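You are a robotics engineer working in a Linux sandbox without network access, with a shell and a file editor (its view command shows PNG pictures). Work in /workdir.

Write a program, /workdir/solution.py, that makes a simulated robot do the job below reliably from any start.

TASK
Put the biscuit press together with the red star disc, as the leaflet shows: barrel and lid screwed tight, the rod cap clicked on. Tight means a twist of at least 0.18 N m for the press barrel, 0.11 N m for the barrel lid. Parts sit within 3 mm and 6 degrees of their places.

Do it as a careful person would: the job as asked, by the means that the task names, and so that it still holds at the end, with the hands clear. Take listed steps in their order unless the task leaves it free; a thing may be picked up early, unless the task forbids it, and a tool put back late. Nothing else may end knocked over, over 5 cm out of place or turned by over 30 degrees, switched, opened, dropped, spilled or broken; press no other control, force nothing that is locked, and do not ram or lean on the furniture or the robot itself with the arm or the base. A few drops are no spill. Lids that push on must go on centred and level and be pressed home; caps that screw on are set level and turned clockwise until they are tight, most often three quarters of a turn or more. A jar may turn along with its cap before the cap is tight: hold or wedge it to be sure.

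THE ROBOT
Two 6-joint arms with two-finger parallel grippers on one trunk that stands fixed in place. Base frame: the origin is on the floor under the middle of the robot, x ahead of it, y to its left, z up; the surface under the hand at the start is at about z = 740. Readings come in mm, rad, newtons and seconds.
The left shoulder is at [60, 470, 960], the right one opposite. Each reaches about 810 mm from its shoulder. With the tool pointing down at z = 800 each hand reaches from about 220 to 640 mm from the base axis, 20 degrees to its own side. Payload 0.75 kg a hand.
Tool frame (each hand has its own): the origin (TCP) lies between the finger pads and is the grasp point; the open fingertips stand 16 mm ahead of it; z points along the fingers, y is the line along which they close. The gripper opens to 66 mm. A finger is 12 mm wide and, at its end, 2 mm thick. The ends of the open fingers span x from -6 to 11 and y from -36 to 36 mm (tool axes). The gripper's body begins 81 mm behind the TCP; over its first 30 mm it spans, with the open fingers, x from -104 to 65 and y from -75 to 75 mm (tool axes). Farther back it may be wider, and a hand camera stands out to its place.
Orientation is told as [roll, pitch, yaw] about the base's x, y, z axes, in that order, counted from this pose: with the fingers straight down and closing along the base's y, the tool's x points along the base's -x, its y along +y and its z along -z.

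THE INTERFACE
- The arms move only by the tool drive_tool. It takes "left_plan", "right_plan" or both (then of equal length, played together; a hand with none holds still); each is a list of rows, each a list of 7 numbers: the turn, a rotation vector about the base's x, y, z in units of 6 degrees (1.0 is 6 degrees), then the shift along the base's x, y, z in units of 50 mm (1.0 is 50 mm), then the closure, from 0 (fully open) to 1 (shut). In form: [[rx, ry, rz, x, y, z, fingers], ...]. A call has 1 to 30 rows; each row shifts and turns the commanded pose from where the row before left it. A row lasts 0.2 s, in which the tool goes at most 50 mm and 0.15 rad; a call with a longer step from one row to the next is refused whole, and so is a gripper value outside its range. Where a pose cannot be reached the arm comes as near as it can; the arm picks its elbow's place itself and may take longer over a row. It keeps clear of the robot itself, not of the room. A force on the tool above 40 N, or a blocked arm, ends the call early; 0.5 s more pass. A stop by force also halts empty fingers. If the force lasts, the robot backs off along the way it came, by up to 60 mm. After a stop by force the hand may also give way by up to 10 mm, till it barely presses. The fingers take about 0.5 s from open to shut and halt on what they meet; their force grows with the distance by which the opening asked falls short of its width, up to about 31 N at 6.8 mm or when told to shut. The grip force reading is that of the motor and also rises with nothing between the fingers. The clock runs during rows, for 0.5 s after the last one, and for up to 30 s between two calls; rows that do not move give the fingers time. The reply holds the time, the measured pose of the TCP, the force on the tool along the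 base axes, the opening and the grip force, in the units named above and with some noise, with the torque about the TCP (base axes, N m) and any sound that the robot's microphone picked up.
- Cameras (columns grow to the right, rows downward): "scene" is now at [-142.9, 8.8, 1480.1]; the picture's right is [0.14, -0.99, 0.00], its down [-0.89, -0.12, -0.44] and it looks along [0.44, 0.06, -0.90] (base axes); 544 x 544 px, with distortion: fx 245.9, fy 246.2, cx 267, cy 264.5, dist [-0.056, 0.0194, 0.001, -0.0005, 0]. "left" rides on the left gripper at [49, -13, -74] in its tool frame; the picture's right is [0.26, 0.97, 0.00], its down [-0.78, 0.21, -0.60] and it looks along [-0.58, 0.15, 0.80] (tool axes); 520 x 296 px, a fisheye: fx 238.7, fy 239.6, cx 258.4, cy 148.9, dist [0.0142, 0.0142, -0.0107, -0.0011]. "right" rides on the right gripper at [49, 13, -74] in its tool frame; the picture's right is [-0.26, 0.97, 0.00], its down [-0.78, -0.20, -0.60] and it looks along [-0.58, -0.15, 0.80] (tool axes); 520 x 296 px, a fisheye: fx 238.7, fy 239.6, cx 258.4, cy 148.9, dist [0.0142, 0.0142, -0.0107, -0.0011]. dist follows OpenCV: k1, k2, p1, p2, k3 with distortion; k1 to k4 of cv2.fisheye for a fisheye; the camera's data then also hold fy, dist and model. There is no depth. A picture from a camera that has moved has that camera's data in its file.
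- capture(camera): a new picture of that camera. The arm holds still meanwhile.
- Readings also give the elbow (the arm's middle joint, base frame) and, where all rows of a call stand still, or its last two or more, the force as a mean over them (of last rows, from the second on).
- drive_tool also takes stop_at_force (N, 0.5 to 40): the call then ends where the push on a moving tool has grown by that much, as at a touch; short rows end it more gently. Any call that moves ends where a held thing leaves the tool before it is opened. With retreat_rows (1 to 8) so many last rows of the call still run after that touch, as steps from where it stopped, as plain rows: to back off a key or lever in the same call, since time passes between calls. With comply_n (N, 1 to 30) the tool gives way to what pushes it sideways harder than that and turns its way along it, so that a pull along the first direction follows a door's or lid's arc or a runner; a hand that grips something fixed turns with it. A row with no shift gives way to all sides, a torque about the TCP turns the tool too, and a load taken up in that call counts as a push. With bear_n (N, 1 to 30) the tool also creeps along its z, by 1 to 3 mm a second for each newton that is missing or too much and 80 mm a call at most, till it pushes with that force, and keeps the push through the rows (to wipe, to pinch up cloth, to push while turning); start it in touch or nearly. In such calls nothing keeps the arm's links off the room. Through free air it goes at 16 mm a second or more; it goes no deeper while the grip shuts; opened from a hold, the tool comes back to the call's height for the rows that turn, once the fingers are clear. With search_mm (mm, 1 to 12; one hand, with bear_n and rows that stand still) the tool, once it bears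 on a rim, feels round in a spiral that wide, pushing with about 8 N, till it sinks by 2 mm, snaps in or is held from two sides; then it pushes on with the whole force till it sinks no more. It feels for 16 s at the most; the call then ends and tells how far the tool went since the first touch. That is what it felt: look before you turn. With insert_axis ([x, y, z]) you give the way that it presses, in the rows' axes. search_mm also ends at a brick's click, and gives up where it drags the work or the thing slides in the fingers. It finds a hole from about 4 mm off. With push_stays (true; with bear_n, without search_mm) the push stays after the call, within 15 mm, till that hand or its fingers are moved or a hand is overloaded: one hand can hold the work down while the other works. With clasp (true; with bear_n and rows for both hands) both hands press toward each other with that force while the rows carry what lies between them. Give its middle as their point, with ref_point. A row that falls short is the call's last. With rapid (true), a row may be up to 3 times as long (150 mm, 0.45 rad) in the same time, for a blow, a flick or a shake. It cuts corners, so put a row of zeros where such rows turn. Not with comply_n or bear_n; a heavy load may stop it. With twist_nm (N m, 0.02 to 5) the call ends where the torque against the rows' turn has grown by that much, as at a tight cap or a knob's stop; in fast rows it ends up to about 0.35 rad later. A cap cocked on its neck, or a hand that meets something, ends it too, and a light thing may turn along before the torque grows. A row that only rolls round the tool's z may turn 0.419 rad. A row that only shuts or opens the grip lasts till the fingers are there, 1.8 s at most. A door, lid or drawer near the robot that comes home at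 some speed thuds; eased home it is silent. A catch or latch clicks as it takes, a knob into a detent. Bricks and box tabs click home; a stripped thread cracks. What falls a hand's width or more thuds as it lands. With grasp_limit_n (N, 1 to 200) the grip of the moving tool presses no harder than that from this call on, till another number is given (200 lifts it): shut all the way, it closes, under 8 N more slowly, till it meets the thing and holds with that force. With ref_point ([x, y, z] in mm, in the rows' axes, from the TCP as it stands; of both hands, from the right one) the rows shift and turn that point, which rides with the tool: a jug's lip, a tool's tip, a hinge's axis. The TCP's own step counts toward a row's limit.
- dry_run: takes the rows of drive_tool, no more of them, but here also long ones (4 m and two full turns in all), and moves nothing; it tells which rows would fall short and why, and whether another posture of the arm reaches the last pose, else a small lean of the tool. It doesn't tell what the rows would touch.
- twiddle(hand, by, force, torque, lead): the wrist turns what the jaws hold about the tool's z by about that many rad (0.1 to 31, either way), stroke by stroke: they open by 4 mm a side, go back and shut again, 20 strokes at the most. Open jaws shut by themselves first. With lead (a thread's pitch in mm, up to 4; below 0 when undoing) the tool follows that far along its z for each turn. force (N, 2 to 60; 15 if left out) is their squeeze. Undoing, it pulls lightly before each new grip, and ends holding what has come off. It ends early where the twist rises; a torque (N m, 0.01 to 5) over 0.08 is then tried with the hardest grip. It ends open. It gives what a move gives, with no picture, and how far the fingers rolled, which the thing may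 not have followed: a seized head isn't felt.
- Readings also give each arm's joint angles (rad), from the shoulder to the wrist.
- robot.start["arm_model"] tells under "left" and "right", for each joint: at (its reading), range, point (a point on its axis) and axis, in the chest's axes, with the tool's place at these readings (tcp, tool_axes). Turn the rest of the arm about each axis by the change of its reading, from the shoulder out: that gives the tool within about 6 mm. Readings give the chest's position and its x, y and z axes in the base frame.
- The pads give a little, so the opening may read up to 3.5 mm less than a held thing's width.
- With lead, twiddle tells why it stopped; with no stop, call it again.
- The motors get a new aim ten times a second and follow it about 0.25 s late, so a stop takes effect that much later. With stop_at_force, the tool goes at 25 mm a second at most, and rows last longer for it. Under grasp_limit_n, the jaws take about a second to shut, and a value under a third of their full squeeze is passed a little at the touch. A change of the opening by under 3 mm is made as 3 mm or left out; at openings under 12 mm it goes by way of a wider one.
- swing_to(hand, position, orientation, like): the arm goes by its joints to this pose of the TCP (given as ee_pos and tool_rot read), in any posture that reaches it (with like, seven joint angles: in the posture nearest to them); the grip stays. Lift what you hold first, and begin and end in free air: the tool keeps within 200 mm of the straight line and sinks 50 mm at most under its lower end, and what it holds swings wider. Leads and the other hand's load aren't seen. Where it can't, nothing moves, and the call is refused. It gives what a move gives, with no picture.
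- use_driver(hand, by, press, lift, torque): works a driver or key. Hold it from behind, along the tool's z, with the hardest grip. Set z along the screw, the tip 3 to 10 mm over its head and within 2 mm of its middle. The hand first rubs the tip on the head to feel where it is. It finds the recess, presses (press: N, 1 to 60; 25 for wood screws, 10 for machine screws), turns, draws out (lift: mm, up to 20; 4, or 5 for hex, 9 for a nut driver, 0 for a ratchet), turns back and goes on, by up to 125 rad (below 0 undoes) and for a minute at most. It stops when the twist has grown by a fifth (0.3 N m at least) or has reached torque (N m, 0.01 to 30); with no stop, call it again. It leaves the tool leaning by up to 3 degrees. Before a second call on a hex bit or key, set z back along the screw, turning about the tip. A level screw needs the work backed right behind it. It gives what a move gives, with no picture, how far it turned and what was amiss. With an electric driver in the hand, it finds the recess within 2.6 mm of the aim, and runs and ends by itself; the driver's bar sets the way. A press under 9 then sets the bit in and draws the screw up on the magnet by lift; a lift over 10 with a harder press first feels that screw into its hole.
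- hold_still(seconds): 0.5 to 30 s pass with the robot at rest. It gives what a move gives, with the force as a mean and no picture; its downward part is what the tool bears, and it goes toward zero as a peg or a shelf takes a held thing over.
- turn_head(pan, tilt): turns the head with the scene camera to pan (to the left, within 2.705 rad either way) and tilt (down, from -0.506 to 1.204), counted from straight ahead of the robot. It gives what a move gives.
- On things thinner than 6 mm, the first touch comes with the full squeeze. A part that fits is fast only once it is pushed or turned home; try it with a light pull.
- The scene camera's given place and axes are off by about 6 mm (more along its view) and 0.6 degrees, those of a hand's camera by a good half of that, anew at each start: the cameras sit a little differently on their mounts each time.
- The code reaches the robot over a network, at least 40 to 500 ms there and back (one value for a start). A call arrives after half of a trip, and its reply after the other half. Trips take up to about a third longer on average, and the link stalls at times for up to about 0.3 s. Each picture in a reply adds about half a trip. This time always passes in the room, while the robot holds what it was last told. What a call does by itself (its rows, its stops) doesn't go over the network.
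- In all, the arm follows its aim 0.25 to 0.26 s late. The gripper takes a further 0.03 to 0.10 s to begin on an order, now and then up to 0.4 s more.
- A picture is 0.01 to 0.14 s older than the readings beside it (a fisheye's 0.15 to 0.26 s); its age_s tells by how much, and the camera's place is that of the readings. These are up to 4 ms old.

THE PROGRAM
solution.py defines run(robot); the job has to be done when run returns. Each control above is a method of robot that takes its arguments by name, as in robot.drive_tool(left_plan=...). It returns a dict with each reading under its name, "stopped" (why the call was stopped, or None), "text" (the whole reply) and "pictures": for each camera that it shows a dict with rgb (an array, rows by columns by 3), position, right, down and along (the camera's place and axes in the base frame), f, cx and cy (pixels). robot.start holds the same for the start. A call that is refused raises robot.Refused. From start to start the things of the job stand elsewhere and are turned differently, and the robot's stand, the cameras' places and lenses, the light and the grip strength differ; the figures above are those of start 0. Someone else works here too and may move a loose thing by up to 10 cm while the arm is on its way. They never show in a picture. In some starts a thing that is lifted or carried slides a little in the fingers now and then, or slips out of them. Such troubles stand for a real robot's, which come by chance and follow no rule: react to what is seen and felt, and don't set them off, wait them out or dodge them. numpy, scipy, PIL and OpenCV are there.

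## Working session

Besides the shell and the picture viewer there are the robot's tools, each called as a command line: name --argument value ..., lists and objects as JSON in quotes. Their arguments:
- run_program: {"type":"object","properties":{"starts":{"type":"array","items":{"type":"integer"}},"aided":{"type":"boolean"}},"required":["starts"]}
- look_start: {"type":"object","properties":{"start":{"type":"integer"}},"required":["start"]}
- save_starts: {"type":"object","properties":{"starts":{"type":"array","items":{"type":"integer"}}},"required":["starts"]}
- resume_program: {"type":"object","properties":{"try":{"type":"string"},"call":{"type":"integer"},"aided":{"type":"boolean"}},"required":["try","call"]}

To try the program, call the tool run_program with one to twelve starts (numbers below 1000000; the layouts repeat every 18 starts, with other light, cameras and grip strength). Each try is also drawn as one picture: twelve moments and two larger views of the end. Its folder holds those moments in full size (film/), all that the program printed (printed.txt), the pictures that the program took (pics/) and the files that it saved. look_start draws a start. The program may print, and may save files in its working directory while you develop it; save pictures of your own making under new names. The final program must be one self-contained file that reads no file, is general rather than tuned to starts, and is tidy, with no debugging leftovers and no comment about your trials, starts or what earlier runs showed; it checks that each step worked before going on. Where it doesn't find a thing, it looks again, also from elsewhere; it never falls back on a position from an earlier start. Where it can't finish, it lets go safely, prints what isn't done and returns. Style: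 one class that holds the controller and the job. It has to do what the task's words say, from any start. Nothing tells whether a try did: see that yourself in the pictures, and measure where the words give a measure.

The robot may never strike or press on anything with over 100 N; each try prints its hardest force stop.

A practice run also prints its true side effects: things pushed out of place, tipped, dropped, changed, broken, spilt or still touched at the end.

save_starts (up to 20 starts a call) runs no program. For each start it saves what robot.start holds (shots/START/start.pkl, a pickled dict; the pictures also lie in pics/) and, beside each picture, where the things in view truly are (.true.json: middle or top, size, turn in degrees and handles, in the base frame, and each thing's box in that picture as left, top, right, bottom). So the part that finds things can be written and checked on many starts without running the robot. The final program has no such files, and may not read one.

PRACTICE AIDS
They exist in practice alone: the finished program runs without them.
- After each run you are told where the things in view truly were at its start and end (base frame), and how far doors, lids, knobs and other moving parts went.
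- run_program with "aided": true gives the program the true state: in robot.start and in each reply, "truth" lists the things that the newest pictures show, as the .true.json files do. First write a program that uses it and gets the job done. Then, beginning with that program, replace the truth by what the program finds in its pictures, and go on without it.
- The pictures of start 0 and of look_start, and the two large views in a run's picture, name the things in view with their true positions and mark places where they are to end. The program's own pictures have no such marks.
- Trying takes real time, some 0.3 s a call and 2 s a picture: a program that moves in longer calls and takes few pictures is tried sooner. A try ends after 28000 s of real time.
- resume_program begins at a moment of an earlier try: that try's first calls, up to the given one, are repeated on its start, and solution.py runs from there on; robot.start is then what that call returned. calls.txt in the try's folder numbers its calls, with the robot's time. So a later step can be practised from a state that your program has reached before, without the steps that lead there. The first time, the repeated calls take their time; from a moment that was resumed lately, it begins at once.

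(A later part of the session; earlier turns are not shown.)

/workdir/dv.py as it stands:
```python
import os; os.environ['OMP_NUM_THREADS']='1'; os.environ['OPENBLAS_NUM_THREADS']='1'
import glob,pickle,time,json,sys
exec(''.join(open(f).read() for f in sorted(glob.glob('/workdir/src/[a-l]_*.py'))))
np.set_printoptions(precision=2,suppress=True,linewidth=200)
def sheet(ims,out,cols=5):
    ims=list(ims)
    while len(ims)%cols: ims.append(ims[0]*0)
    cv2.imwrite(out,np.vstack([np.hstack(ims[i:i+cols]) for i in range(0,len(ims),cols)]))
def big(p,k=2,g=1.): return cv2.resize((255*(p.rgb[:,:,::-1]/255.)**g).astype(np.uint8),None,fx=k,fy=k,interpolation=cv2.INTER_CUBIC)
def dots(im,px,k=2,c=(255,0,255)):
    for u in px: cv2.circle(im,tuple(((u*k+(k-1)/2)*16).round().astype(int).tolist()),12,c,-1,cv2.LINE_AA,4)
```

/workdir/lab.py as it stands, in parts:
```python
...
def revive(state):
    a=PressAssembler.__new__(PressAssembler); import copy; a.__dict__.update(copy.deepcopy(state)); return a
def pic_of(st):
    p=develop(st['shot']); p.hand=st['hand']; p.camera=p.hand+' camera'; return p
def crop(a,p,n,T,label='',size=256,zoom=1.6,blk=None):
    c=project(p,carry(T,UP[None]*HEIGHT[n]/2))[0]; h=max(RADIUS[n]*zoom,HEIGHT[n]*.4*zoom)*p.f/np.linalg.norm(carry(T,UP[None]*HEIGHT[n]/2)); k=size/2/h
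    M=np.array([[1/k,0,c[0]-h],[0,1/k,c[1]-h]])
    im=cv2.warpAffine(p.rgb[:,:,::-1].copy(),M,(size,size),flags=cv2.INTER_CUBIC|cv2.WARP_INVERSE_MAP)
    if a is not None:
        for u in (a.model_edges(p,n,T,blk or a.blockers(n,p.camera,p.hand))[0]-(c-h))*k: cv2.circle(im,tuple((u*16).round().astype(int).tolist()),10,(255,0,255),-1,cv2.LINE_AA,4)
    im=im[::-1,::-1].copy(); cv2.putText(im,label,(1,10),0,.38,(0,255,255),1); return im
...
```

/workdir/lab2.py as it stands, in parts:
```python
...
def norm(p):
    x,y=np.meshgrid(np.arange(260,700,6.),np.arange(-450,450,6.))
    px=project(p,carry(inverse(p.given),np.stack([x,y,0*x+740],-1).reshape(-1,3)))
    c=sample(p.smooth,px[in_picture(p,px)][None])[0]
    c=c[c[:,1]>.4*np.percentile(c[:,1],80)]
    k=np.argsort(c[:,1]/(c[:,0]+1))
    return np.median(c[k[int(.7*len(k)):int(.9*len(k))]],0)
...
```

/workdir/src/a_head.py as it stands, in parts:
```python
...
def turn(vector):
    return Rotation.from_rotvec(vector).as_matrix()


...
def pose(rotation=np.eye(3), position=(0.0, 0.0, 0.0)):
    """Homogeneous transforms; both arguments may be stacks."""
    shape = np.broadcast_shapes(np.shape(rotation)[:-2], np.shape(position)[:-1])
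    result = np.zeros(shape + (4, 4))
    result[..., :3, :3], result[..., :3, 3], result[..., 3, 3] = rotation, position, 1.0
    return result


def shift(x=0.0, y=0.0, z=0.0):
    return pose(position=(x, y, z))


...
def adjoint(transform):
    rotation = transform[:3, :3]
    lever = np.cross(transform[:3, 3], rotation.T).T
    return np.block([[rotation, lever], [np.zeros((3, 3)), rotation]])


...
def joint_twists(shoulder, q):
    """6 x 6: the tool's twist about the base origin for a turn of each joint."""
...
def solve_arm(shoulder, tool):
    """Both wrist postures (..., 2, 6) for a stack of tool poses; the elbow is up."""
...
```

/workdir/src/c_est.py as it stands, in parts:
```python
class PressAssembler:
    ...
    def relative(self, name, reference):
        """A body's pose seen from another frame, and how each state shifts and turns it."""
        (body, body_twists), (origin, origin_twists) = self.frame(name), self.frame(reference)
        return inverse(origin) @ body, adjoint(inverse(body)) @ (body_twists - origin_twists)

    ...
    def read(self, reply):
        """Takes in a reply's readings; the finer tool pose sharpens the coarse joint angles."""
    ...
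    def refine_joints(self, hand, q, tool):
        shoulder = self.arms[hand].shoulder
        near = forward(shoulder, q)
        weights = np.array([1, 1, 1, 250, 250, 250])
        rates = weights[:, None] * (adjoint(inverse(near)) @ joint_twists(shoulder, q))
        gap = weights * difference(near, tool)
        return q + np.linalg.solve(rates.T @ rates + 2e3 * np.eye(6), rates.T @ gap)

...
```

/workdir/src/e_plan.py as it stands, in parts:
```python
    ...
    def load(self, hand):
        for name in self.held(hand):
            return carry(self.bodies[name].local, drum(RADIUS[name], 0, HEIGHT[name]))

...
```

```bash
cd /workdir; cat runs/012_start39/log.txt | cut -c1-260
```

```text
/workdir/runs/012_start39 True
start 397.3 q5 2.604 [280.1, -11.3, 850.4] [-0.6, -1.7, 17.3] 0.03 48.8 None | barrel [274.0, -2.0, 825.0] -13.0 0 ring [274.0, -2.0, 760.0] -4.0
open 398.9 q5 2.611 [279.1, -13.2, 842.5] [0.0, 1.1, 1.1] -0.01 60.8 None | barrel [274.0, -2.0, 825.0] -13.0 0 ring [274.0, -2.0, 760.0] -4.0
back 403.4 q5 -2.583 [279.7, -14.3, 837.1] [1.8, 1.6, 0.4] -0.03 60.8 None | barrel [274.0, -2.0, 825.0] -13.0 0 ring [274.0, -2.0, 760.0] -4.0
shut 404.8 q5 -2.588 [279.3, -14.1, 836.9] [1.6, 4.8, 6.1] -0.02 48.7 None | barrel [276.0, -4.0, 825.0] -13.0 0 ring [276.0, -4.0, 760.0] -4.0
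turn 406.4 q5 -2.093 [280.8, -10.3, 834.8] [-0.9, -2.5, 15.9] 0.01 47.6 None | barrel [277.0, -2.0, 825.0] -42.0 0 ring [277.0, -2.0, 760.0] -7.0
time: 406.4
left_ee_pos: [257.4, 367.5, 1058.9]
left_tool_rot: [-0.068, -0.145, 0.019]
left_ft_force: [-0.8, -0.1, 0.3]
left_ft_torque: [0.0, 0.0, -0.03]
left_width: 60.2
left_grasp_force: 0.1
left_joint angles: [0.487, -0.56, 0.0, 2.096, -0.01, 1.447, 0.503]
left_elbow: [-36.1, 521.1, 1245.8]
right_ee_pos: [280.8, -10.3, 834.8]
right_tool_rot: [-0.002, 0.009, -3.063]
right_ft_force: [-0.9, -2.5, 15.9]
right_ft_torque: [-0.18, -0.02, 0.01]
right_width: 47.6
right_grasp_force: 27.9
right_joint angles: [1.126, 0.679, 0.0, 1.309, -0.007, 1.147, -2.093]
right_elbow: [161.1, -258.2, 1156.1]
right joints allow a turn about the tool's z of: [5.061, -0.873]
chest position: [-0.3, -0.2, 960.0]
chest axes: [[1.0, 0.0, 0.0002], [0.0, 1.0, 0.0001], [-0.0002, -0.0001, 1.0]]
head pan, tilt: [-0.012, 0.744]
turn 408.0 q5 -1.595 [281.7, -9.2, 829.1] [-0.7, -0.9, 16.0] 0.07 46.6 None | barrel [277.0, -1.0, 824.0] -71.0 0 ring [277.0, -1.0, 760.0] -7.0
turn 409.6 q5 -1.105 [281.8, -8.6, 825.4] [0.3, -1.1, 17.5] 0.04 46.2 None | barrel [277.0, -1.0, 824.0] -99.0 0 ring [277.0, -1.0, 760.0] -7.0
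turn 411.1 q5 -0.609 [282.3, -7.7, 818.5] [0.0, -1.3, 19.0] 0.06 45.4 None | barrel [277.0, -1.0, 824.0] -130.0 0 ring [277.0, -1.0, 760.0] -7.0
turn 412.7 q5 -0.126 [283.8, -7.5, 813.4] [0.3, -1.3, 20.0] -0.01 44.6 None | barrel [277.0, -1.0, 824.0] -162.0 0 ring [277.0, -1.0, 760.0] -7.0
turn 414.3 q5 0.358 [285.1, -7.8, 809.0] [-0.4, -1.8, 17.1] 0.07 45.2 None | barrel [278.0, 0.0, 823.0] 169.0 0 ring [278.0, 0.0, 760.0] -9.0
turn 415.9 q5 0.845 [285.8, -8.8, 803.0] [0.3, -0.5, 18.1] 0.03 45.4 None | barrel [280.0, 0.0, 824.0] 139.0 1 ring [279.0, 1.0, 761.0] -11.0
turn 417.5 q5 1.339 [287.0, -8.3, 801.5] [1.4, -0.5, 21.2] 0.07 45.4 None | barrel [283.0, 0.0, 825.0] 111.0 3 ring [281.0, 2.0, 762.0] -14.0
turn 419.1 q5 1.817 [287.0, -7.8, 802.5] [1.9, -1.0, 21.8] 0.04 45.1 None | barrel [284.0, -1.0, 825.0] 84.0 4 ring [282.0, 2.0, 763.0] -15.0
turn 420.6 q5 2.311 [287.5, -7.1, 802.9] [2.3, 2.2, 20.3] 0.06 44.8 None | barrel [285.0, -2.0, 825.0] 58.0 4 ring [283.0, 2.0, 763.0] -15.0
open 422.0 q5 2.321 [281.1, -4.3, 802.1] [1.7, 3.5, 19.5] 0.0 60.8 None | barrel [282.0, 0.0, 824.0] 57.0 3 ring [282.0, 2.0, 762.0] -16.0
back 426.6 q5 -2.616 [282.5, -4.1, 807.8] [-1.8, -0.8, 23.8] -0.16 60.8 None | barrel [267.0, -9.0, 831.0] -101.0 12 ring [267.0, 5.0, 768.0] 7.0
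shut 428.0 q5 -2.632 [282.9, -4.0, 807.1] [-0.5, -0.2, 24.4] 0.01 41.3 None | barrel [267.0, -7.0, 830.0] -99.0 11 ring [266.0, 6.0, 768.0] 9.0
turn 429.6 q5 -2.176 [286.8, -8.4, 805.5] [1.8, -4.5, 22.2] 0.14 41.2 None | barrel [270.0, -5.0, 830.0] -127.0 11 ring [268.0, 7.0, 767.0] 6.0
time: 429.6
left_ee_pos: [257.4, 367.5, 1058.9]
left_tool_rot: [-0.068, -0.145, 0.019]
left_ft_force: [0.9, 0.4, -0.1]
left_ft_torque: [-0.03, 0.02, -0.01]
left_width: 60.2
left_grasp_force: 0.0
left_joint angles: [0.487, -0.56, 0.0, 2.096, -0.01, 1.447, 0.501]
left_elbow: [-36.1, 521.1, 1245.8]
right_ee_pos: [286.8, -8.4, 805.5]
right_tool_rot: [-0.148, -0.068, -3.128]
right_ft_force: [1.8, -4.5, 22.2]
right_ft_torque: [-1.2, 0.17, 0.14]
right_width: 41.2
right_grasp_force: 30.7
right_joint angles: [1.063, 0.686, 0.0, 1.415, 0.162, 0.951, -2.176]
right_elbow: [175.1, -264.1, 1154.2]
right joints allow a turn about the tool's z of: [5.236, -0.873]
chest position: [-0.3, -0.3, 960.0]
chest axes: [[1.0, 0.0, 0.0002], [0.0, 1.0, 0.0001], [-0.0002, -0.0001, 1.0]]
head pan, tilt: [-0.012, 0.744]
turn 431.1 q5 -1.689 [288.7, -11.8, 803.4] [2.1, -7.3, 20.6] 0.16 41.2 None | barrel [274.0, -2.0, 829.0] -155.0 10 ring [271.0, 9.0, 767.0] 2.0
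turn 432.7 q5 -1.204 [289.2, -11.3, 802.7] [2.9, -2.9, 16.9] 0.06 41.2 None | barrel [279.0, 3.0, 829.0] 177.0 10 ring [276.0, 15.0, 767.0] -6.0
turn 434.3 q5 -0.717 [288.7, -8.6, 802.1] [1.5, -2.0, 24.3] 0.08 41.2 None | barrel [286.0, 7.0, 829.0] 148.0 11 ring [282.0, 18.0, 767.0] -15.0
turn 435.9 q5 -0.234 [286.6, -7.4, 803.1] [2.7, -0.1, 19.5] 0.1 41.2 None | barrel [291.0, 7.0, 830.0] 119.0 12 ring [285.0, 19.0, 768.0] -18.0
turn 437.5 q5 0.244 [284.7, -4.6, 804.9] [1.4, 0.9, 20.2] 0.04 41.3 None | barrel [295.0, 5.0, 830.0] 90.0 15 ring [288.0, 19.0, 770.0] -20.0
turn 439.0 q5 0.719 [283.7, -2.0, 807.5] [0.1, 3.7, 21.5] 0.02 41.3 None | barrel [296.0, 1.0, 831.0] 61.0 17 ring [288.0, 18.0, 771.0] -19.0
turn 440.6 q5 1.187 [284.0, 0.3, 810.1] [2.1, 5.5, 23.4] 0.17 41.3 None | barrel [297.0, -4.0, 831.0] 34.0 20 ring [288.0, 15.0, 773.0] -18.0
turn 442.2 q5 1.662 [286.3, 1.9, 812.1] [3.9, 7.6, 23.4] 0.09 41.2 None | barrel [295.0, -9.0, 832.0] 6.0 22 ring [287.0, 13.0, 774.0] -16.0
turn 443.8 q5 2.122 [288.2, 1.1, 813.2] [2.7, 4.1, 23.6] 0.03 41.2 None | barrel [291.0, -13.0, 832.0] -22.0 24 ring [283.0, 11.0, 775.0] -11.0
open 445.2 q5 2.129 [288.8, -0.3, 812.9] [1.9, 2.2, 29.2] 0.07 60.2 None | barrel [292.0, -14.0, 832.0] -22.0 24 ring [284.0, 10.0, 775.0] -11.0
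back 449.8 q5 -2.683 [287.8, -5.8, 810.8] [-2.5, -7.8, 24.2] -0.18 60.2 None | barrel [281.0, -11.0, 833.0] -127.0 22 ring [280.0, 12.0, 774.0] -13.0
shut 451.1 q5 -2.697 [287.3, -5.4, 809.8] [-1.1, -5.3, 26.1] 0.02 44.3 None | barrel [280.0, -10.0, 833.0] -127.0 24 ring [279.0, 16.0, 775.0] -12.0
turn 452.7 q5 -2.243 [286.9, -4.5, 807.7] [-0.5, -3.4, 20.3] -0.02 44.3 None | barrel [281.0, -5.0, 833.0] -153.0 21 ring [279.0, 17.0, 773.0] -11.0
time: 452.7
left_ee_pos: [257.4, 367.5, 1058.9]
left_tool_rot: [-0.068, -0.145, 0.019]
left_ft_force: [0.4, 0.8, 0.4]
left_ft_torque: [0.0, -0.03, -0.01]
left_width: 60.2
left_grasp_force: 0.0
left_joint angles: [0.487, -0.56, 0.0, 2.096, -0.01, 1.447, 0.501]
left_elbow: [-36.1, 521.1, 1245.8]
right_ee_pos: [286.9, -4.5, 807.7]
right_tool_rot: [-0.317, -0.294, 2.925]
right_ft_force: [-0.5, -3.4, 20.3]
right_ft_torque: [-0.57, -0.25, -0.02]
right_width: 44.3
right_grasp_force: 31.2
right_joint angles: [0.974, 0.653, 0.0, 1.531, 0.527, 0.827, -2.243]
right_elbow: [188.8, -279.8, 1162.1]
right joints allow a turn about the tool's z of: [5.236, -0.698]
chest position: [-0.3, -0.2, 960.0]
chest axes: [[1.0, 0.0, 0.0002], [0.0, 1.0, 0.0], [-0.0002, 0.0, 1.0]]
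head pan, tilt: [-0.012, 0.744]
turn 454.3 q5 -1.778 [288.3, -3.9, 806.5] [1.9, -4.0, 22.7] 0.01 44.3 None | barrel [286.0, -1.0, 832.0] -179.0 19 ring [280.0, 19.0, 772.0] -10.0
turn 455.9 q5 -1.323 [290.4, -3.1, 806.5] [3.6, -4.0, 22.2] 0.15 44.3 None | barrel [293.0, 1.0, 832.0] 156.0 20 ring [283.0, 19.0, 773.0] -11.0
turn 457.4 q5 -0.862 [292.8, -2.4, 807.4] [3.7, -5.7, 28.0] 0.04 44.3 None | barrel [300.0, 1.0, 832.0] 128.0 22 ring [286.0, 20.0, 774.0] -13.0
turn 459.0 q5 -0.41 [297.1, -3.8, 810.0] [7.1, -2.1, 25.7] -0.05 44.3 None | barrel [309.0, -3.0, 833.0] 96.0 28 ring [290.0, 19.0, 777.0] -14.0
turn 460.6 q5 0.049 [299.8, -6.8, 812.5] [6.4, -3.5, 26.2] -0.03 44.3 None | barrel [315.0, -10.0, 832.0] 67.0 34 ring [292.0, 17.0, 780.0] -12.0
turn 462.2 q5 0.508 [301.6, -10.2, 813.7] [8.7, -5.2, 25.6] -0.06 44.3 None | barrel [317.0, -19.0, 830.0] 40.0 40 ring [294.0, 13.0, 782.0] -10.0
turn 463.8 q5 0.97 [297.7, -11.2, 814.0] [4.5, -5.3, 22.5] -0.04 44.3 None | barrel [312.0, -24.0, 827.0] 17.0 44 ring [289.0, 12.0, 782.0] -4.0
turn 465.4 q5 1.443 [296.5, -8.9, 814.1] [5.7, -5.3, 23.0] 0.13 44.3 None | barrel [307.0, -25.0, 826.0] -8.0 46 ring [288.0, 15.0, 783.0] -9.0
turn 467.1 q5 1.902 [295.8, -5.5, 813.5] [3.9, -5.3, 21.1] 0.0 44.3 None | barrel [301.0, -24.0, 826.0] -40.0 47 ring [286.0, 18.0, 783.0] -15.0
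```

```bash
cd /workdir; cat > solution.py <<'E'
import numpy as np, os
from scipy.spatial.transform import Rotation
LOG=open('log.txt','w',buffering=1)
def run(robot):
    h='right'; r=robot.start
    def z(r): return Rotation.from_euler('xyz',r[h+'_tool_rot']).as_matrix()@[0,0,-1]
    def say(tag,r):
        T={t['name']:t for t in r.get('truth') or []}
        b=T.get('press barrel',{}); g=T.get('biscuit press foot ring',{})
        print(tag,r['time'],'q5',r[h+'_joint angles'][6],r[h+'_ee_pos'],r[h+'_ft_force'],r[h+'_ft_torque'][2],r[h+'_width'],r[h+'_grasp_force'],r.get('stopped'),'| barrel',b.get('centre'),b.get('yaw'),b.get('tilt'),'ring',g.get('centre'),g.get('yaw'),file=LOG)
    def text(r): print([l for l in r['text'].split('\n') if not l.startswith(('left','right_','chest','head','time'))],file=LOG)
    say('start',r)
    for n in (20,25):
        r=robot.drive_tool(right_plan=[[0]*6+[1]]*8,bear_n=n); say(f'bear{n}',r)
    while r[h+'_ft_force'][2]>1:
        r=robot.drive_tool(right_plan=[[0]*5+[0.06,1],[0]*6+[1]]); say('up',r)
    for i in range(10):
        r=robot.twiddle(hand=h,by=3.0,lead=2.5,torque=0.3,force=30); say('twiddle',r); text(r)
E
```

```text
(no output)
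```

resume_program --try "011_start39" --call 213 --aided true

```text
start 39: the program ran to its end; ended at 637 s after 21 calls; force stops 0; side effects: none; picture: runs/013_start39/film.png
truly, at the start (base frame, mm): biscuit press foot ring middle [360.0, -16.0, 760.0], turned -42.0 degrees; red star disc middle [289.0, 249.0, 760.0], turned -87.0 degrees; piston middle [397.0, 174.0, 767.0], turned 94.0 degrees; plunger rod middle [413.0, -266.0, 827.0], turned -87.0 degrees; wooden palm grip middle [467.0, -305.0, 760.0], turned -109.0 degrees; press barrel middle [483.0, 379.0, 765.0], turned -79.0 degrees; barrel lid middle [459.0, -153.0, 758.0], turned 4.0 degrees; rod cap middle [381.0, -150.0, 756.0], turned 159.0 degrees; yellow round disc middle [293.0, 184.0, 760.0], turned -87.0 degrees; parts board middle [355.0, -214.0, 759.0], turned -87.0 degrees; parts board middle [349.0, 253.0, 748.0], turned -87.0 degrees; leaflet middle [610.0, 20.0, 873.0], turned -90.0 degrees; blue flower disc middle [286.0, 314.0, 760.0], turned -87.0 degrees
truly, at the end (base frame, mm): biscuit press foot ring middle [264.0, -18.0, 760.0], turned -175.0 degrees; piston middle [397.0, 174.0, 767.0], turned 94.0 degrees; plunger rod middle [413.0, -266.0, 827.0], turned -87.0 degrees; wooden palm grip middle [467.0, -305.0, 760.0], turned -109.0 degrees; press barrel middle [264.0, -18.0, 818.0], turned 78.0 degrees; barrel lid middle [459.0, -153.0, 758.0], turned 4.0 degrees; rod cap middle [381.0, -150.0, 756.0], turned 159.0 degrees; yellow round disc middle [293.0, 184.0, 760.0], turned -87.0 degrees; parts board middle [355.0, -214.0, 759.0], turned -87.0 degrees; parts board middle [349.0, 253.0, 748.0], turned -87.0 degrees; blue flower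 disc middle [286.0, 314.0, 760.0], turned -87.0 degrees; leaflet middle [610.0, 20.0, 873.0], turned -90.0 degrees
```

```bash
cd /workdir; cat runs/013_start39/log.txt | cut -c1-400
```

```text
start 397.3 q5 2.604 [280.1, -11.3, 850.4] [-0.6, -1.7, 17.3] 0.03 48.8 30.4 None | barrel [274.0, -2.0, 825.0] -13.0 0 ring [274.0, -2.0, 760.0] -4.0
bear20 399.7 q5 2.608 [280.5, -10.5, 850.1] [-2.3, -3.8, 20.5] 0.02 48.8 30.9 None | barrel [275.0, -1.0, 825.0] -13.0 0 ring [275.0, -1.0, 760.0] -3.0
bear25 401.9 q5 2.611 [282.0, -7.7, 847.1] [-2.6, -5.4, 21.9] 0.04 48.8 31.2 None | barrel [276.0, 1.0, 825.0] -13.0 0 ring [276.0, 1.0, 760.0] -2.0
up 402.8 q5 2.611 [282.0, -7.7, 846.9] [-1.4, -2.9, 22.5] -0.05 48.8 31.1 None | barrel [276.0, 1.0, 825.0] -13.0 0 ring [276.0, 1.0, 760.0] -2.0
up 403.8 q5 2.611 [282.0, -7.8, 846.9] [-1.4, -4.2, 16.7] 0.0 48.8 31.0 None | barrel [276.0, 1.0, 825.0] -13.0 0 ring [276.0, 1.0, 760.0] -2.0
up 404.8 q5 2.611 [281.9, -7.8, 846.9] [-0.6, -0.8, 13.7] 0.02 48.8 31.0 None | barrel [276.0, 1.0, 825.0] -13.0 0 ring [276.0, 1.0, 760.0] -2.0
up 405.8 q5 2.613 [281.9, -7.9, 846.9] [0.6, 1.2, 10.4] -0.03 48.8 30.7 None | barrel [276.0, 1.0, 825.0] -13.0 0 ring [276.0, 1.0, 760.0] -2.0
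up 406.8 q5 2.613 [281.4, -9.1, 847.1] [0.6, 1.3, 8.3] 0.02 48.8 30.3 None | barrel [276.0, 0.0, 825.0] -13.0 0 ring [276.0, 0.0, 760.0] -1.0
up 407.8 q5 2.611 [280.7, -10.4, 847.2] [-0.6, -0.1, 5.7] 0.03 48.7 30.4 None | barrel [275.0, -2.0, 825.0] -12.0 0 ring [275.0, -2.0, 760.0] -1.0
up 408.8 q5 2.611 [280.5, -11.7, 847.0] [-0.9, -1.6, 5.0] 0.04 48.7 30.7 None | barrel [275.0, -3.0, 825.0] -12.0 0 ring [275.0, -3.0, 760.0] 0.0
up 409.8 q5 2.611 [279.9, -13.2, 847.2] [-0.6, -0.9, 1.3] 0.03 48.7 30.5 None | barrel [274.0, -4.0, 825.0] -12.0 0 ring [274.0, -4.0, 760.0] 2.0
up 410.8 q5 2.611 [279.2, -14.7, 847.4] [-1.9, -2.9, 0.2] 0.02 48.7 30.0 None | barrel [274.0, -6.0, 825.0] -12.0 0 ring [274.0, -6.0, 760.0] 3.0
twiddle 441.7 q5 2.459 [282.0, -12.7, 866.1] [-0.3, -1.8, -0.9] 0.01 65.6 0.0 None | barrel [271.0, 1.0, 823.0] 177.0 0 ring [271.0, 1.0, 760.0] -3.0
['fingers rolled: 3.002', 'strokes: 3']
twiddle 464.2 q5 2.302 [283.3, -15.3, 864.3] [2.1, 3.6, -0.4] 0.04 65.8 0.1 None | barrel [279.0, -8.0, 823.0] 6.0 0 ring [279.0, -8.0, 760.0] -79.0
['fingers rolled: 3.002', 'strokes: 3']
twiddle 487.4 q5 2.161 [280.5, -16.4, 862.0] [-1.1, -2.3, -1.1] -0.01 65.6 0.0 None | barrel [272.0, -4.0, 822.0] -165.0 0 ring [272.0, -4.0, 760.0] 163.0
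['fingers rolled: 3.002', 'strokes: 3']
twiddle 508.9 q5 2.009 [279.5, -18.6, 859.0] [0.3, 1.4, -0.3] 0.01 65.8 0.2 None | barrel [275.0, -7.0, 821.0] 25.0 0 ring [275.0, -7.0, 760.0] 124.0
['fingers rolled: 3.002', 'strokes: 3']
twiddle 531.1 q5 1.85 [278.4, -19.0, 858.6] [-0.8, 1.1, -0.2] 0.0 65.8 0.1 None | barrel [273.0, -10.0, 820.0] -145.0 0 ring [273.0, -10.0, 760.0] 21.0
['fingers rolled: 3.002', 'strokes: 3']
twiddle 553.3 q5 1.703 [276.0, -21.0, 857.0] [-0.4, -1.8, -0.4] -0.03 65.8 0.1 None | barrel [272.0, -13.0, 820.0] 43.0 0 ring [272.0, -13.0, 760.0] -125.0
['fingers rolled: 3.002', 'strokes: 3']
twiddle 575.8 q5 1.543 [274.8, -22.6, 855.0] [0.6, 1.6, 0.3] -0.01 65.8 0.1 None | barrel [270.0, -14.0, 819.0] -127.0 0 ring [270.0, -14.0, 760.0] 164.0
['fingers rolled: 3.002', 'strokes: 3']
twiddle 591.2 q5 2.449 [272.5, -22.9, 854.7] [0.2, 0.4, 0.4] 0.04 65.8 0.0 None | barrel [269.0, -14.0, 818.0] 63.0 0 ring [269.0, -14.0, 760.0] 134.0
['fingers rolled: 3.002', 'strokes: 2']
twiddle 614.1 q5 2.309 [270.6, -23.9, 853.8] [-1.1, -1.4, 0.2] -0.02 65.8 0.1 None | barrel [266.0, -17.0, 818.0] -110.0 0 ring [266.0, -17.0, 760.0] -4.0
['fingers rolled: 3.002', 'strokes: 3']
twiddle 637.4 q5 2.161 [269.6, -25.6, 854.1] [-1.2, -2.0, -0.6] 0.03 65.8 0.0 None | barrel [264.0, -18.0, 818.0] 78.0 0 ring [264.0, -18.0, 760.0] -175.0
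['fingers rolled: 3.002', 'strokes: 3']
```

```bash
cd /workdir; tail -3 runs/013_start39/calls.txt; head -3 runs/013_start39/calls.txt; cat > solution.py <<'E'
import numpy as np, os
from scipy.spatial.transform import Rotation
LOG=open('log.txt','w',buffering=1)
def run(robot):
    h='right'; r=robot.start
    def z(r): return Rotation.from_euler('xyz',r[h+'_tool_rot']).as_matrix()@[0,0,-1]
    def say(tag,r):
        T={t['name']:t for t in r.get('truth') or []}
        b=T.get('press barrel',{}); g=T.get('biscuit press foot ring',{})
        print(tag,'q5',r[h+'_joint angles'][6],r[h+'_ee_pos'],r[h+'_ft_force'],r[h+'_ft_torque'][2],r[h+'_width'],r.get('stopped'),'| b',b.get('centre'),b.get('yaw'),b.get('tilt'),'r',g.get('centre'),g.get('yaw'),file=LOG)
    def roll(a,n,g,**k): return robot.drive_tool(right_plan=[[*(z(r)*a/n/np.radians(6)).tolist(),0,0,0,g]]*n,**k)
    def relax():
        global r
    say('start',r)
    r=roll(-4,16,0); say('back',r)
    for i in range(3): r=roll(.2,4,0); say('free',r)
    r=robot.drive_tool(right_plan=[[0]*6+[1]]*3); say('shut',r)
    for n in (10,15):
      for i in range(4):
        r=roll(.15,5,1,bear_n=n); say(f'turn{n}',r)
    while r[h+'_ft_force'][2]>2:
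        r=robot.drive_tool(right_plan=[[0]*5+[0.08,1],[0]*6+[1]]); say('up',r)
    r=robot.drive_tool(right_plan=[[0]*6+[0.1]]*3); say('open',r)
    r=robot.drive_tool(right_plan=[[0]*5+[0.1,0.1]]*5); say('raise',r)
    r=robot.drive_tool(right_plan=[[0]*6+[1]]*3); say('shut',r)
    for n in (25,30,30):
        r=robot.drive_tool(right_plan=[[0]*6+[1]]*8,bear_n=n); say(f'bear{n}',r)
    for i in range(6):
        r=roll(.15,5,1,bear_n=30); say(f'turn30',r)
    robot.capture(camera='right')
E
```

```text
232 591.2 s twiddle
233 614.1 s twiddle
234 637.4 s twiddle
1 1.9 s swing_to
2 3.4 s swing_to
3 3.5 s capture
```

resume_program --try "013_start39" --call 234 --aided true

```text
start 39: the program ran to its end; ended at 682 s after 28 calls; force stops 0; side effects: press foot is still touched; press barrel is still touched; picture: runs/014_start39/film.png
truly, at the start (base frame, mm): biscuit press foot ring middle [360.0, -16.0, 760.0], turned -42.0 degrees; red star disc middle [289.0, 249.0, 760.0], turned -87.0 degrees; piston middle [397.0, 174.0, 767.0], turned 94.0 degrees; plunger rod middle [413.0, -266.0, 827.0], turned -87.0 degrees; wooden palm grip middle [467.0, -305.0, 760.0], turned -109.0 degrees; press barrel middle [483.0, 379.0, 765.0], turned -79.0 degrees; barrel lid middle [459.0, -153.0, 758.0], turned 4.0 degrees; rod cap middle [381.0, -150.0, 756.0], turned 159.0 degrees; yellow round disc middle [293.0, 184.0, 760.0], turned -87.0 degrees; parts board middle [355.0, -214.0, 759.0], turned -87.0 degrees; parts board middle [349.0, 253.0, 748.0], turned -87.0 degrees; leaflet middle [610.0, 20.0, 873.0], turned -90.0 degrees; blue flower disc middle [286.0, 314.0, 760.0], turned -87.0 degrees
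truly, at the end (base frame, mm): biscuit press foot ring middle [271.0, -13.0, 760.0], turned 83.0 degrees; piston middle [397.0, 174.0, 767.0], turned 94.0 degrees; plunger rod middle [413.0, -266.0, 827.0], turned -87.0 degrees; wooden palm grip middle [467.0, -305.0, 760.0], turned -109.0 degrees; press barrel middle [271.0, -13.0, 818.0], turned -26.0 degrees; barrel lid middle [459.0, -153.0, 758.0], turned 4.0 degrees; rod cap middle [381.0, -150.0, 756.0], turned 159.0 degrees; yellow round disc middle [293.0, 184.0, 760.0], turned -87.0 degrees; parts board middle [355.0, -214.0, 759.0], turned -87.0 degrees; parts board middle [349.0, 253.0, 748.0], turned -87.0 degrees; blue flower disc middle [286.0, 314.0, 760.0], turned -87.0 degrees; leaflet middle [610.0, 20.0, 873.0], turned -90.0 degrees
```

```bash
cd /workdir; cat runs/014_start39/log.txt | cut -c1-400
```

```text
start q5 2.161 [269.6, -25.5, 854.1] [-1.0, -1.6, -0.6] 0.0 65.8 None | b [264.0, -18.0, 818.0] 78.0 0 r [264.0, -18.0, 760.0] -175.0
back q5 -1.817 [271.1, -22.7, 858.0] [1.7, 1.7, 0.8] -0.04 65.8 None | b [264.0, -18.0, 818.0] 78.0 0 r [264.0, -18.0, 760.0] -175.0
free q5 -1.627 [271.3, -23.2, 857.0] [1.8, 1.6, 0.4] -0.02 65.8 None | b [264.0, -18.0, 818.0] 78.0 0 r [264.0, -18.0, 760.0] -175.0
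free q5 -1.428 [270.9, -23.5, 856.9] [1.3, 1.3, 1.3] 0.02 65.8 None | b [264.0, -18.0, 818.0] 78.0 0 r [264.0, -18.0, 760.0] -175.0
free q5 -1.229 [271.1, -23.7, 856.8] [-0.4, -2.4, -0.5] 0.03 65.8 None | b [264.0, -18.0, 818.0] 78.0 0 r [264.0, -18.0, 760.0] -175.0
shut q5 -1.216 [270.1, -24.5, 857.2] [-1.0, -1.3, 0.2] 0.0 50.4 None | b [265.0, -17.0, 818.0] 78.0 0 r [265.0, -18.0, 760.0] -176.0
turn10 q5 -1.082 [271.1, -21.5, 855.9] [-0.4, 1.1, 8.0] 0.15 50.2 None | b [265.0, -14.0, 818.0] 71.0 0 r [265.0, -14.0, 760.0] 178.0
turn10 q5 -0.932 [271.9, -21.9, 854.3] [-0.3, -0.2, 8.7] 0.19 50.0 None | b [266.0, -15.0, 818.0] 66.0 0 r [266.0, -15.0, 760.0] 173.0
turn10 q5 -0.771 [271.9, -22.0, 853.1] [0.1, 0.8, 11.7] -0.04 49.3 None | b [267.0, -15.0, 818.0] 62.0 0 r [267.0, -15.0, 760.0] 170.0
turn10 q5 -0.641 [272.4, -22.3, 852.0] [0.9, -0.4, 11.6] 0.24 49.0 None | b [267.0, -16.0, 818.0] 58.0 0 r [267.0, -16.0, 760.0] 165.0
turn15 q5 -0.494 [272.7, -22.2, 851.3] [-0.1, -1.0, 17.0] 0.29 49.0 None | b [267.0, -16.0, 818.0] 50.0 0 r [267.0, -16.0, 760.0] 158.0
turn15 q5 -0.337 [272.6, -22.1, 850.0] [-0.5, -0.8, 15.4] 0.29 49.1 None | b [267.0, -16.0, 818.0] 42.0 0 r [267.0, -16.0, 760.0] 150.0
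turn15 q5 -0.19 [271.7, -22.1, 849.2] [-1.5, -2.1, 11.1] 0.28 49.1 None | b [265.0, -17.0, 818.0] 34.0 0 r [265.0, -17.0, 760.0] 142.0
turn15 q5 -0.038 [271.2, -21.6, 848.2] [-2.2, -2.8, 12.1] 0.24 49.2 None | b [264.0, -16.0, 818.0] 25.0 0 r [264.0, -16.0, 760.0] 134.0
up q5 -0.028 [271.0, -21.9, 848.1] [-1.1, -1.5, 7.7] 0.1 49.2 None | b [264.0, -16.0, 818.0] 25.0 0 r [264.0, -16.0, 760.0] 133.0
up q5 -0.017 [270.7, -23.5, 848.3] [-1.5, -1.4, 1.5] -0.04 49.2 None | b [264.0, -18.0, 818.0] 24.0 0 r [264.0, -18.0, 760.0] 133.0
open q5 -0.017 [271.2, -25.5, 846.2] [-0.3, -0.5, 1.0] -0.01 59.2 None | b [264.0, -18.0, 818.0] 24.0 0 r [264.0, -18.0, 760.0] 133.0
raise q5 -0.017 [269.0, -30.6, 851.2] [-1.0, -0.6, -1.3] 0.01 59.2 None | b [264.0, -18.0, 818.0] 24.0 0 r [264.0, -18.0, 760.0] 133.0
shut q5 -0.017 [268.9, -30.1, 853.5] [-1.1, -2.3, 0.1] -0.02 49.1 None | b [265.0, -18.0, 820.0] 24.0 0 r [265.0, -18.0, 762.0] 132.0
bear25 q5 -0.023 [271.7, -25.9, 848.9] [-2.0, -3.0, 19.3] 0.05 49.1 None | b [267.0, -14.0, 818.0] 24.0 0 r [267.0, -14.0, 760.0] 132.0
bear30 q5 -0.024 [273.5, -25.4, 819.2] [-1.2, 0.4, 18.0] 0.12 45.8 None | b [268.0, -15.0, 818.0] 23.0 0 r [268.0, -15.0, 760.0] 131.0
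bear30 q5 -0.023 [273.5, -26.4, 797.9] [-4.1, -6.3, 37.2] 0.18 44.8 None | b [269.0, -15.0, 818.0] 23.0 0 r [269.0, -15.0, 760.0] 131.0
turn30 q5 0.096 [273.8, -26.6, 797.9] [-3.7, -3.5, 30.2] 0.45 44.8 None | b [269.0, -15.0, 818.0] 16.0 0 r [269.0, -15.0, 760.0] 124.0
turn30 q5 0.237 [273.9, -26.6, 797.7] [-5.2, -6.6, 28.1] 0.41 44.8 None | b [270.0, -15.0, 818.0] 8.0 0 r [270.0, -15.0, 760.0] 116.0
turn30 q5 0.382 [273.8, -26.3, 797.7] [-3.6, -5.2, 27.8] 0.5 44.8 None | b [270.0, -15.0, 818.0] -1.0 0 r [270.0, -15.0, 760.0] 108.0
turn30 q5 0.525 [273.3, -25.5, 797.4] [-4.8, -5.3, 27.2] 0.42 44.6 None | b [271.0, -15.0, 818.0] -9.0 0 r [271.0, -15.0, 760.0] 99.0
turn30 q5 0.672 [273.6, -23.7, 797.0] [-5.9, -4.0, 27.5] 0.47 44.5 None | b [271.0, -13.0, 818.0] -17.0 0 r [271.0, -13.0, 760.0] 91.0
turn30 q5 0.82 [272.7, -23.1, 797.0] [-4.4, -3.1, 28.0] 0.46 44.5 None | b [271.0, -13.0, 818.0] -26.0 0 r [271.0, -13.0, 760.0] 83.0
```

```bash
cd /workdir; cat lab.py | head -40; cat > stiff.py <<'E'
exec(open('lab.py').read().split("if __name__")[0])
np.set_printoptions(precision=2,suppress=True,linewidth=200)
# rebuild the commanded pose from the calls
D=[]
for d in sorted(glob.glob('runs/01[01]_start*')):
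    L=pickle.load(open(d+'/log.pkl','rb')); a=revive(L['end']); cmd={}
    for n,k,kw,r in L['calls']:
        if k=='swing_to':
            cmd[kw['hand']]=pose(Rotation.from_euler('xyz',kw['orientation']).as_matrix()@TOOL_DOWN,kw['position'])
        if k!='drive_tool': continue
        if 'bear_n' in kw or r['stopped']: break
        for h in HANDS:
            if h+'_plan' not in kw: continue
            for row in kw[h+'_plan']:
                cmd[h]=pose(turn(np.array(row[:3])*6*DEG)@cmd[h][:3,:3],cmd[h][:3,3]+50*np.array(row[3:6]))
            arm=a.arms[h]; q=np.delete(r[h+'_joint angles'],2)*arm.signs
            tool=pose(Rotation.from_euler('xyz',r[h+'_tool_rot']).as_matrix()@TOOL_DOWN,r[h+'_ee_pos'])
            q=a.refine_joints(h,q,tool)
            both=solve_arm(arm.shoulder,cmd[h]); both+=2*np.pi*np.round((q-both)/2/np.pi); aim=both[np.abs(both-q).sum(1).argmin()]
            J=adjoint(shift(*-tool[:3,3]))@joint_twists(arm.shoulder,q)
            tau=J.T@np.r_[np.array(r[h+'_ft_force'])*1e-3,r[h+'_ft_torque']]
            D.append((d,n,h,q,aim-q,tau,r[h+'_ft_force']))
            if np.linalg.norm(r[h+'_ft_force'])>6: print(d[-6:],n,h,(aim-q)*1e3,tau,r[h+'_ft_force'])
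pickle.dump(D,open('v/stiff.pkl','wb'))
e=np.array([x[4] for x in D]); t=np.array([x[5] for x in D]); print(len(D)); print(e.mean(0)*1e3,e.std(0)*1e3,t.mean(0),t.std(0))
for j in range(6): print(j,np.polyfit(e[:,j],t[:,j],1),np.corrcoef(e[:,j],t[:,j])[0,1])
E
python3 stiff.py
```

```text
exec(open('dv.py').read())
def revive(state):
    a=PressAssembler.__new__(PressAssembler); import copy; a.__dict__.update(copy.deepcopy(state)); return a
def pic_of(st):
    p=develop(st['shot']); p.hand=st['hand']; p.camera=p.hand+' camera'; return p
def crop(a,p,n,T,label='',size=256,zoom=1.6,blk=None):
    c=project(p,carry(T,UP[None]*HEIGHT[n]/2))[0]; h=max(RADIUS[n]*zoom,HEIGHT[n]*.4*zoom)*p.f/np.linalg.norm(carry(T,UP[None]*HEIGHT[n]/2)); k=size/2/h
    M=np.array([[1/k,0,c[0]-h],[0,1/k,c[1]-h]])
    im=cv2.warpAffine(p.rgb[:,:,::-1].copy(),M,(size,size),flags=cv2.INTER_CUBIC|cv2.WARP_INVERSE_MAP)
    if a is not None:
        for u in (a.model_edges(p,n,T,blk or a.blockers(n,p.camera,p.hand))[0]-(c-h))*k: cv2.circle(im,tuple((u*16).round().astype(int).tolist()),10,(255,0,255),-1,cv2.LINE_AA,4)
    im=im[::-1,::-1].copy(); cv2.putText(im,label,(1,10),0,.38,(0,255,255),1); return im
if __name__=='__main__':
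  out=[]
  for d in sorted(glob.glob('runs/00[89]_start*')):
    L=pickle.load(open(d+'/log.pkl','rb')); truth=L['states'][-1]['truth']
    for i,st in enumerate(L['states']):
        if i in (0,1,4,7): continue
        p=pic_of(st); a=revive(st['state'])
        for n in ['disc','lid','ring','piston','barrel','rod','grip','cap']:
            t=truth.get(n)
            if not t: continue
            c=np.array(t['centre']); tilt=t['tilt']*DEG
            px=project(p,carry(inverse(a.where(p.camera)),c[None]))
            if not in_picture(p,px)[0]: continue
            best=None
            for az in (np.arange(0,360,30 if n=='barrel' else 60) if tilt>3*DEG else [0]):
                ax=np.array([np.sin(tilt)*np.cos(az*DEG),np.sin(tilt)*np.sin(az*DEG),np.cos(tilt)])
                T=pose(align(UP,ax),c)@shift(z=-HEIGHT[n]/2)
                a.put(n,None,T,[1.5]*3+[(10 if tilt>3*DEG else .5)*DEG]*2+[1e-3])
                e,s=a.relative(n,p.camera)
                f=a.match(p,n,e,s@a.covariance@s.T+np.eye(6)*1e-6)
                if f and (best is None or f.merit>best[0].merit): best=(f,T)
            if best and best[0].score>.4 and best[0].count>40:
                a.put(n,None,best[1],[1.5]*3+[(10 if tilt>3*DEG else .5)*DEG]*2+[1e-3])
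                a.observe(p,n)
                out.append((d,i,n,a.last_fit.pose,a.last_fit.score,a.last_fit.count))
            else:
                del a.bodies[n]
                out.append((d,i,n,None,best and best[0].score,best and best[0].count))
tart37 36 left [  2.33   0.58 -16.26  -6.08  -0.31   9.89] [ 0.12 -0.97  1.05  0.23  1.37 -0.03] [-2.4, 5.3, 4.2]
tart37 59 right [ -6.07  73.08 -76.85 -12.77 -24.52  29.44] [-0.58 -0.56  1.06  0.18  1.31 -0.11] [-0.4, -5.3, 2.9]
tart37 76 left [  5.28  -7.27   1.31 -10.2   -4.21   8.59] [-0.16 -3.47 -2.23 -0.11 -0.31  0.02] [0.6, -1.8, 6.2]
tart37 77 left [ 4.36 -6.37 -0.6  -7.25 -1.78  6.08] [ 0.03 -4.6  -2.48 -0.04 -0.09 -0.03] [0.2, -0.4, 8.7]
tart39 35 right [  1.41  -1.86 -11.73  -1.61  -7.98  -2.08] [-0.02  0.16  1.76 -0.09  1.4   0.08] [-2.8, -5.8, 2.2]
tart48 30 left [  1.1    1.39  -0.54   3.61 -10.08  -4.02] [-0.5  -4.39 -1.08 -0.18  0.87  0.06] [-2.7, 3.4, 10.2]
tart39 37 right [ -4.12  -1.41   3.79   5.37 -11.44  -3.94] [-0.2  -6.76 -3.05 -0.13  0.5  -0.  ] [0.0, -0.9, 14.0]
tart39 100 left [-2.29  6.75 -9.71  3.59  1.62 -5.16] [ 0.15 -2.54 -0.58 -0.02  0.55  0.  ] [-0.9, 2.7, 5.9]
tart39 101 left [-2.19  5.28 -7.17  2.81 -1.12 -4.45] [-0.   -2.52 -0.31 -0.13  0.77  0.04] [-1.5, 3.5, 6.2]
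tart39 180 left [-2.51 16.39 -7.24  6.54 10.04 -3.85] [ 0.1  -5.59 -1.45 -0.17 -1.49 -0.06] [-3.1, 6.5, 12.6]
tart41 31 left [-1.82  1.29  1.79 -4.69 -8.96  5.31] [ 0.16 -5.76 -2.51  0.23  0.03  0.04] [-0.7, 2.0, 11.7]
tart41 124 left [-1.28 17.37 -8.22 11.91 11.45  2.85] [ 0.08 -6.09 -1.78 -0.17 -1.58 -0.09] [-2.9, 6.8, 13.2]
tart48 108 left [-1.08 -0.11 -6.62  0.21 -5.03 -8.39] [ 0.49 -3.   -0.52  0.06  1.37  0.07] [-1.1, 4.3, 7.2]
tart48 109 left [ -0.21  -7.08   8.32  -0.74 -11.4   -7.69] [ 0.39 -1.65  0.72  0.03  1.96  0.07] [-3.2, 8.0, 5.7]
tart48 110 left [  1.91 -53.01   8.67  -5.    -5.68  -1.59] [ 0.57 -1.32 -1.62  0.25 -1.34 -0.03] [4.3, -6.2, 0.5]
tart48 158 left [ -2.53  14.56  -4.46   6.47 -14.24   3.62] [ 0.17 -6.02 -1.37 -0.95  2.34 -0.03] [-3.0, 6.6, 13.8]
538
[  0.56 -22.38  -4.36  -0.59  -3.23   0.68] [ 4.19 12.33  7.57  6.21 10.54  8.69] [ 0.02  0.21  0.05  0.01 -0.02  0.  ] [0.25 0.92 0.66 0.11 0.38 0.02]
0 [1.09 0.02] 0.018457754195845427
1 [-30.65  -0.48] -0.4100900520838004
2 [-23.76  -0.05] -0.27265326626883685
3 [-2.61  0.01] -0.14808967842185572
4 [-4.5  -0.04] -0.12491332370164343
5 [-0.4  0. ] -0.145316874313912
```

```bash
cd /workdir; cat > zoom.py <<'E'
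# zoom.py run name n1 n2 ... : crops of a part's fit, raw above and with the fit below
exec(open('lab.py').read().split("if __name__")[0])
d=glob.glob('runs/*'+sys.argv[1]+'*')[-1]; name=sys.argv[2]; L=pickle.load(open(d+'/log.pkl','rb')); want=set()
for x in sys.argv[3:]:
    lo,hi=x.split('-') if '-' in x else (x,x); want|=set(range(int(lo),int(hi)+1))
top,bot=[],[]; S=int(os.environ.get('S',260)); Z=float(os.environ.get('Z',1.6))
for st in L['states']:
    if st['n'] not in want: continue
    p=pic_of(st); a=revive(st['state']); f=[f for n,r,f,_ in st['fits'] if n==name]
    T=f[-1].pose if f else a.relative(name,p.camera)[0]
    top.append(crop(None,p,name,T,f"{st['n']} {st['hand']}",S,Z)); bot.append(crop(a,p,name,T,f"{f[-1].score:.2f}" if f else 'prior',S,Z))
C=int(os.environ.get('C',6)); ims=[]
for i in range(0,len(top),C):
    pad=[top[0]*0]*(C-len(top[i:i+C])); ims+=top[i:i+C]+pad+([] if os.environ.get('RAW') else bot[i:i+C]+pad)
sheet(ims,'v/m.png',C)
E
python3 zoom.py 011_start48 disc 48 51 55 64 65 69 83 84 104 105 111 112
```

```text
(no output)
```

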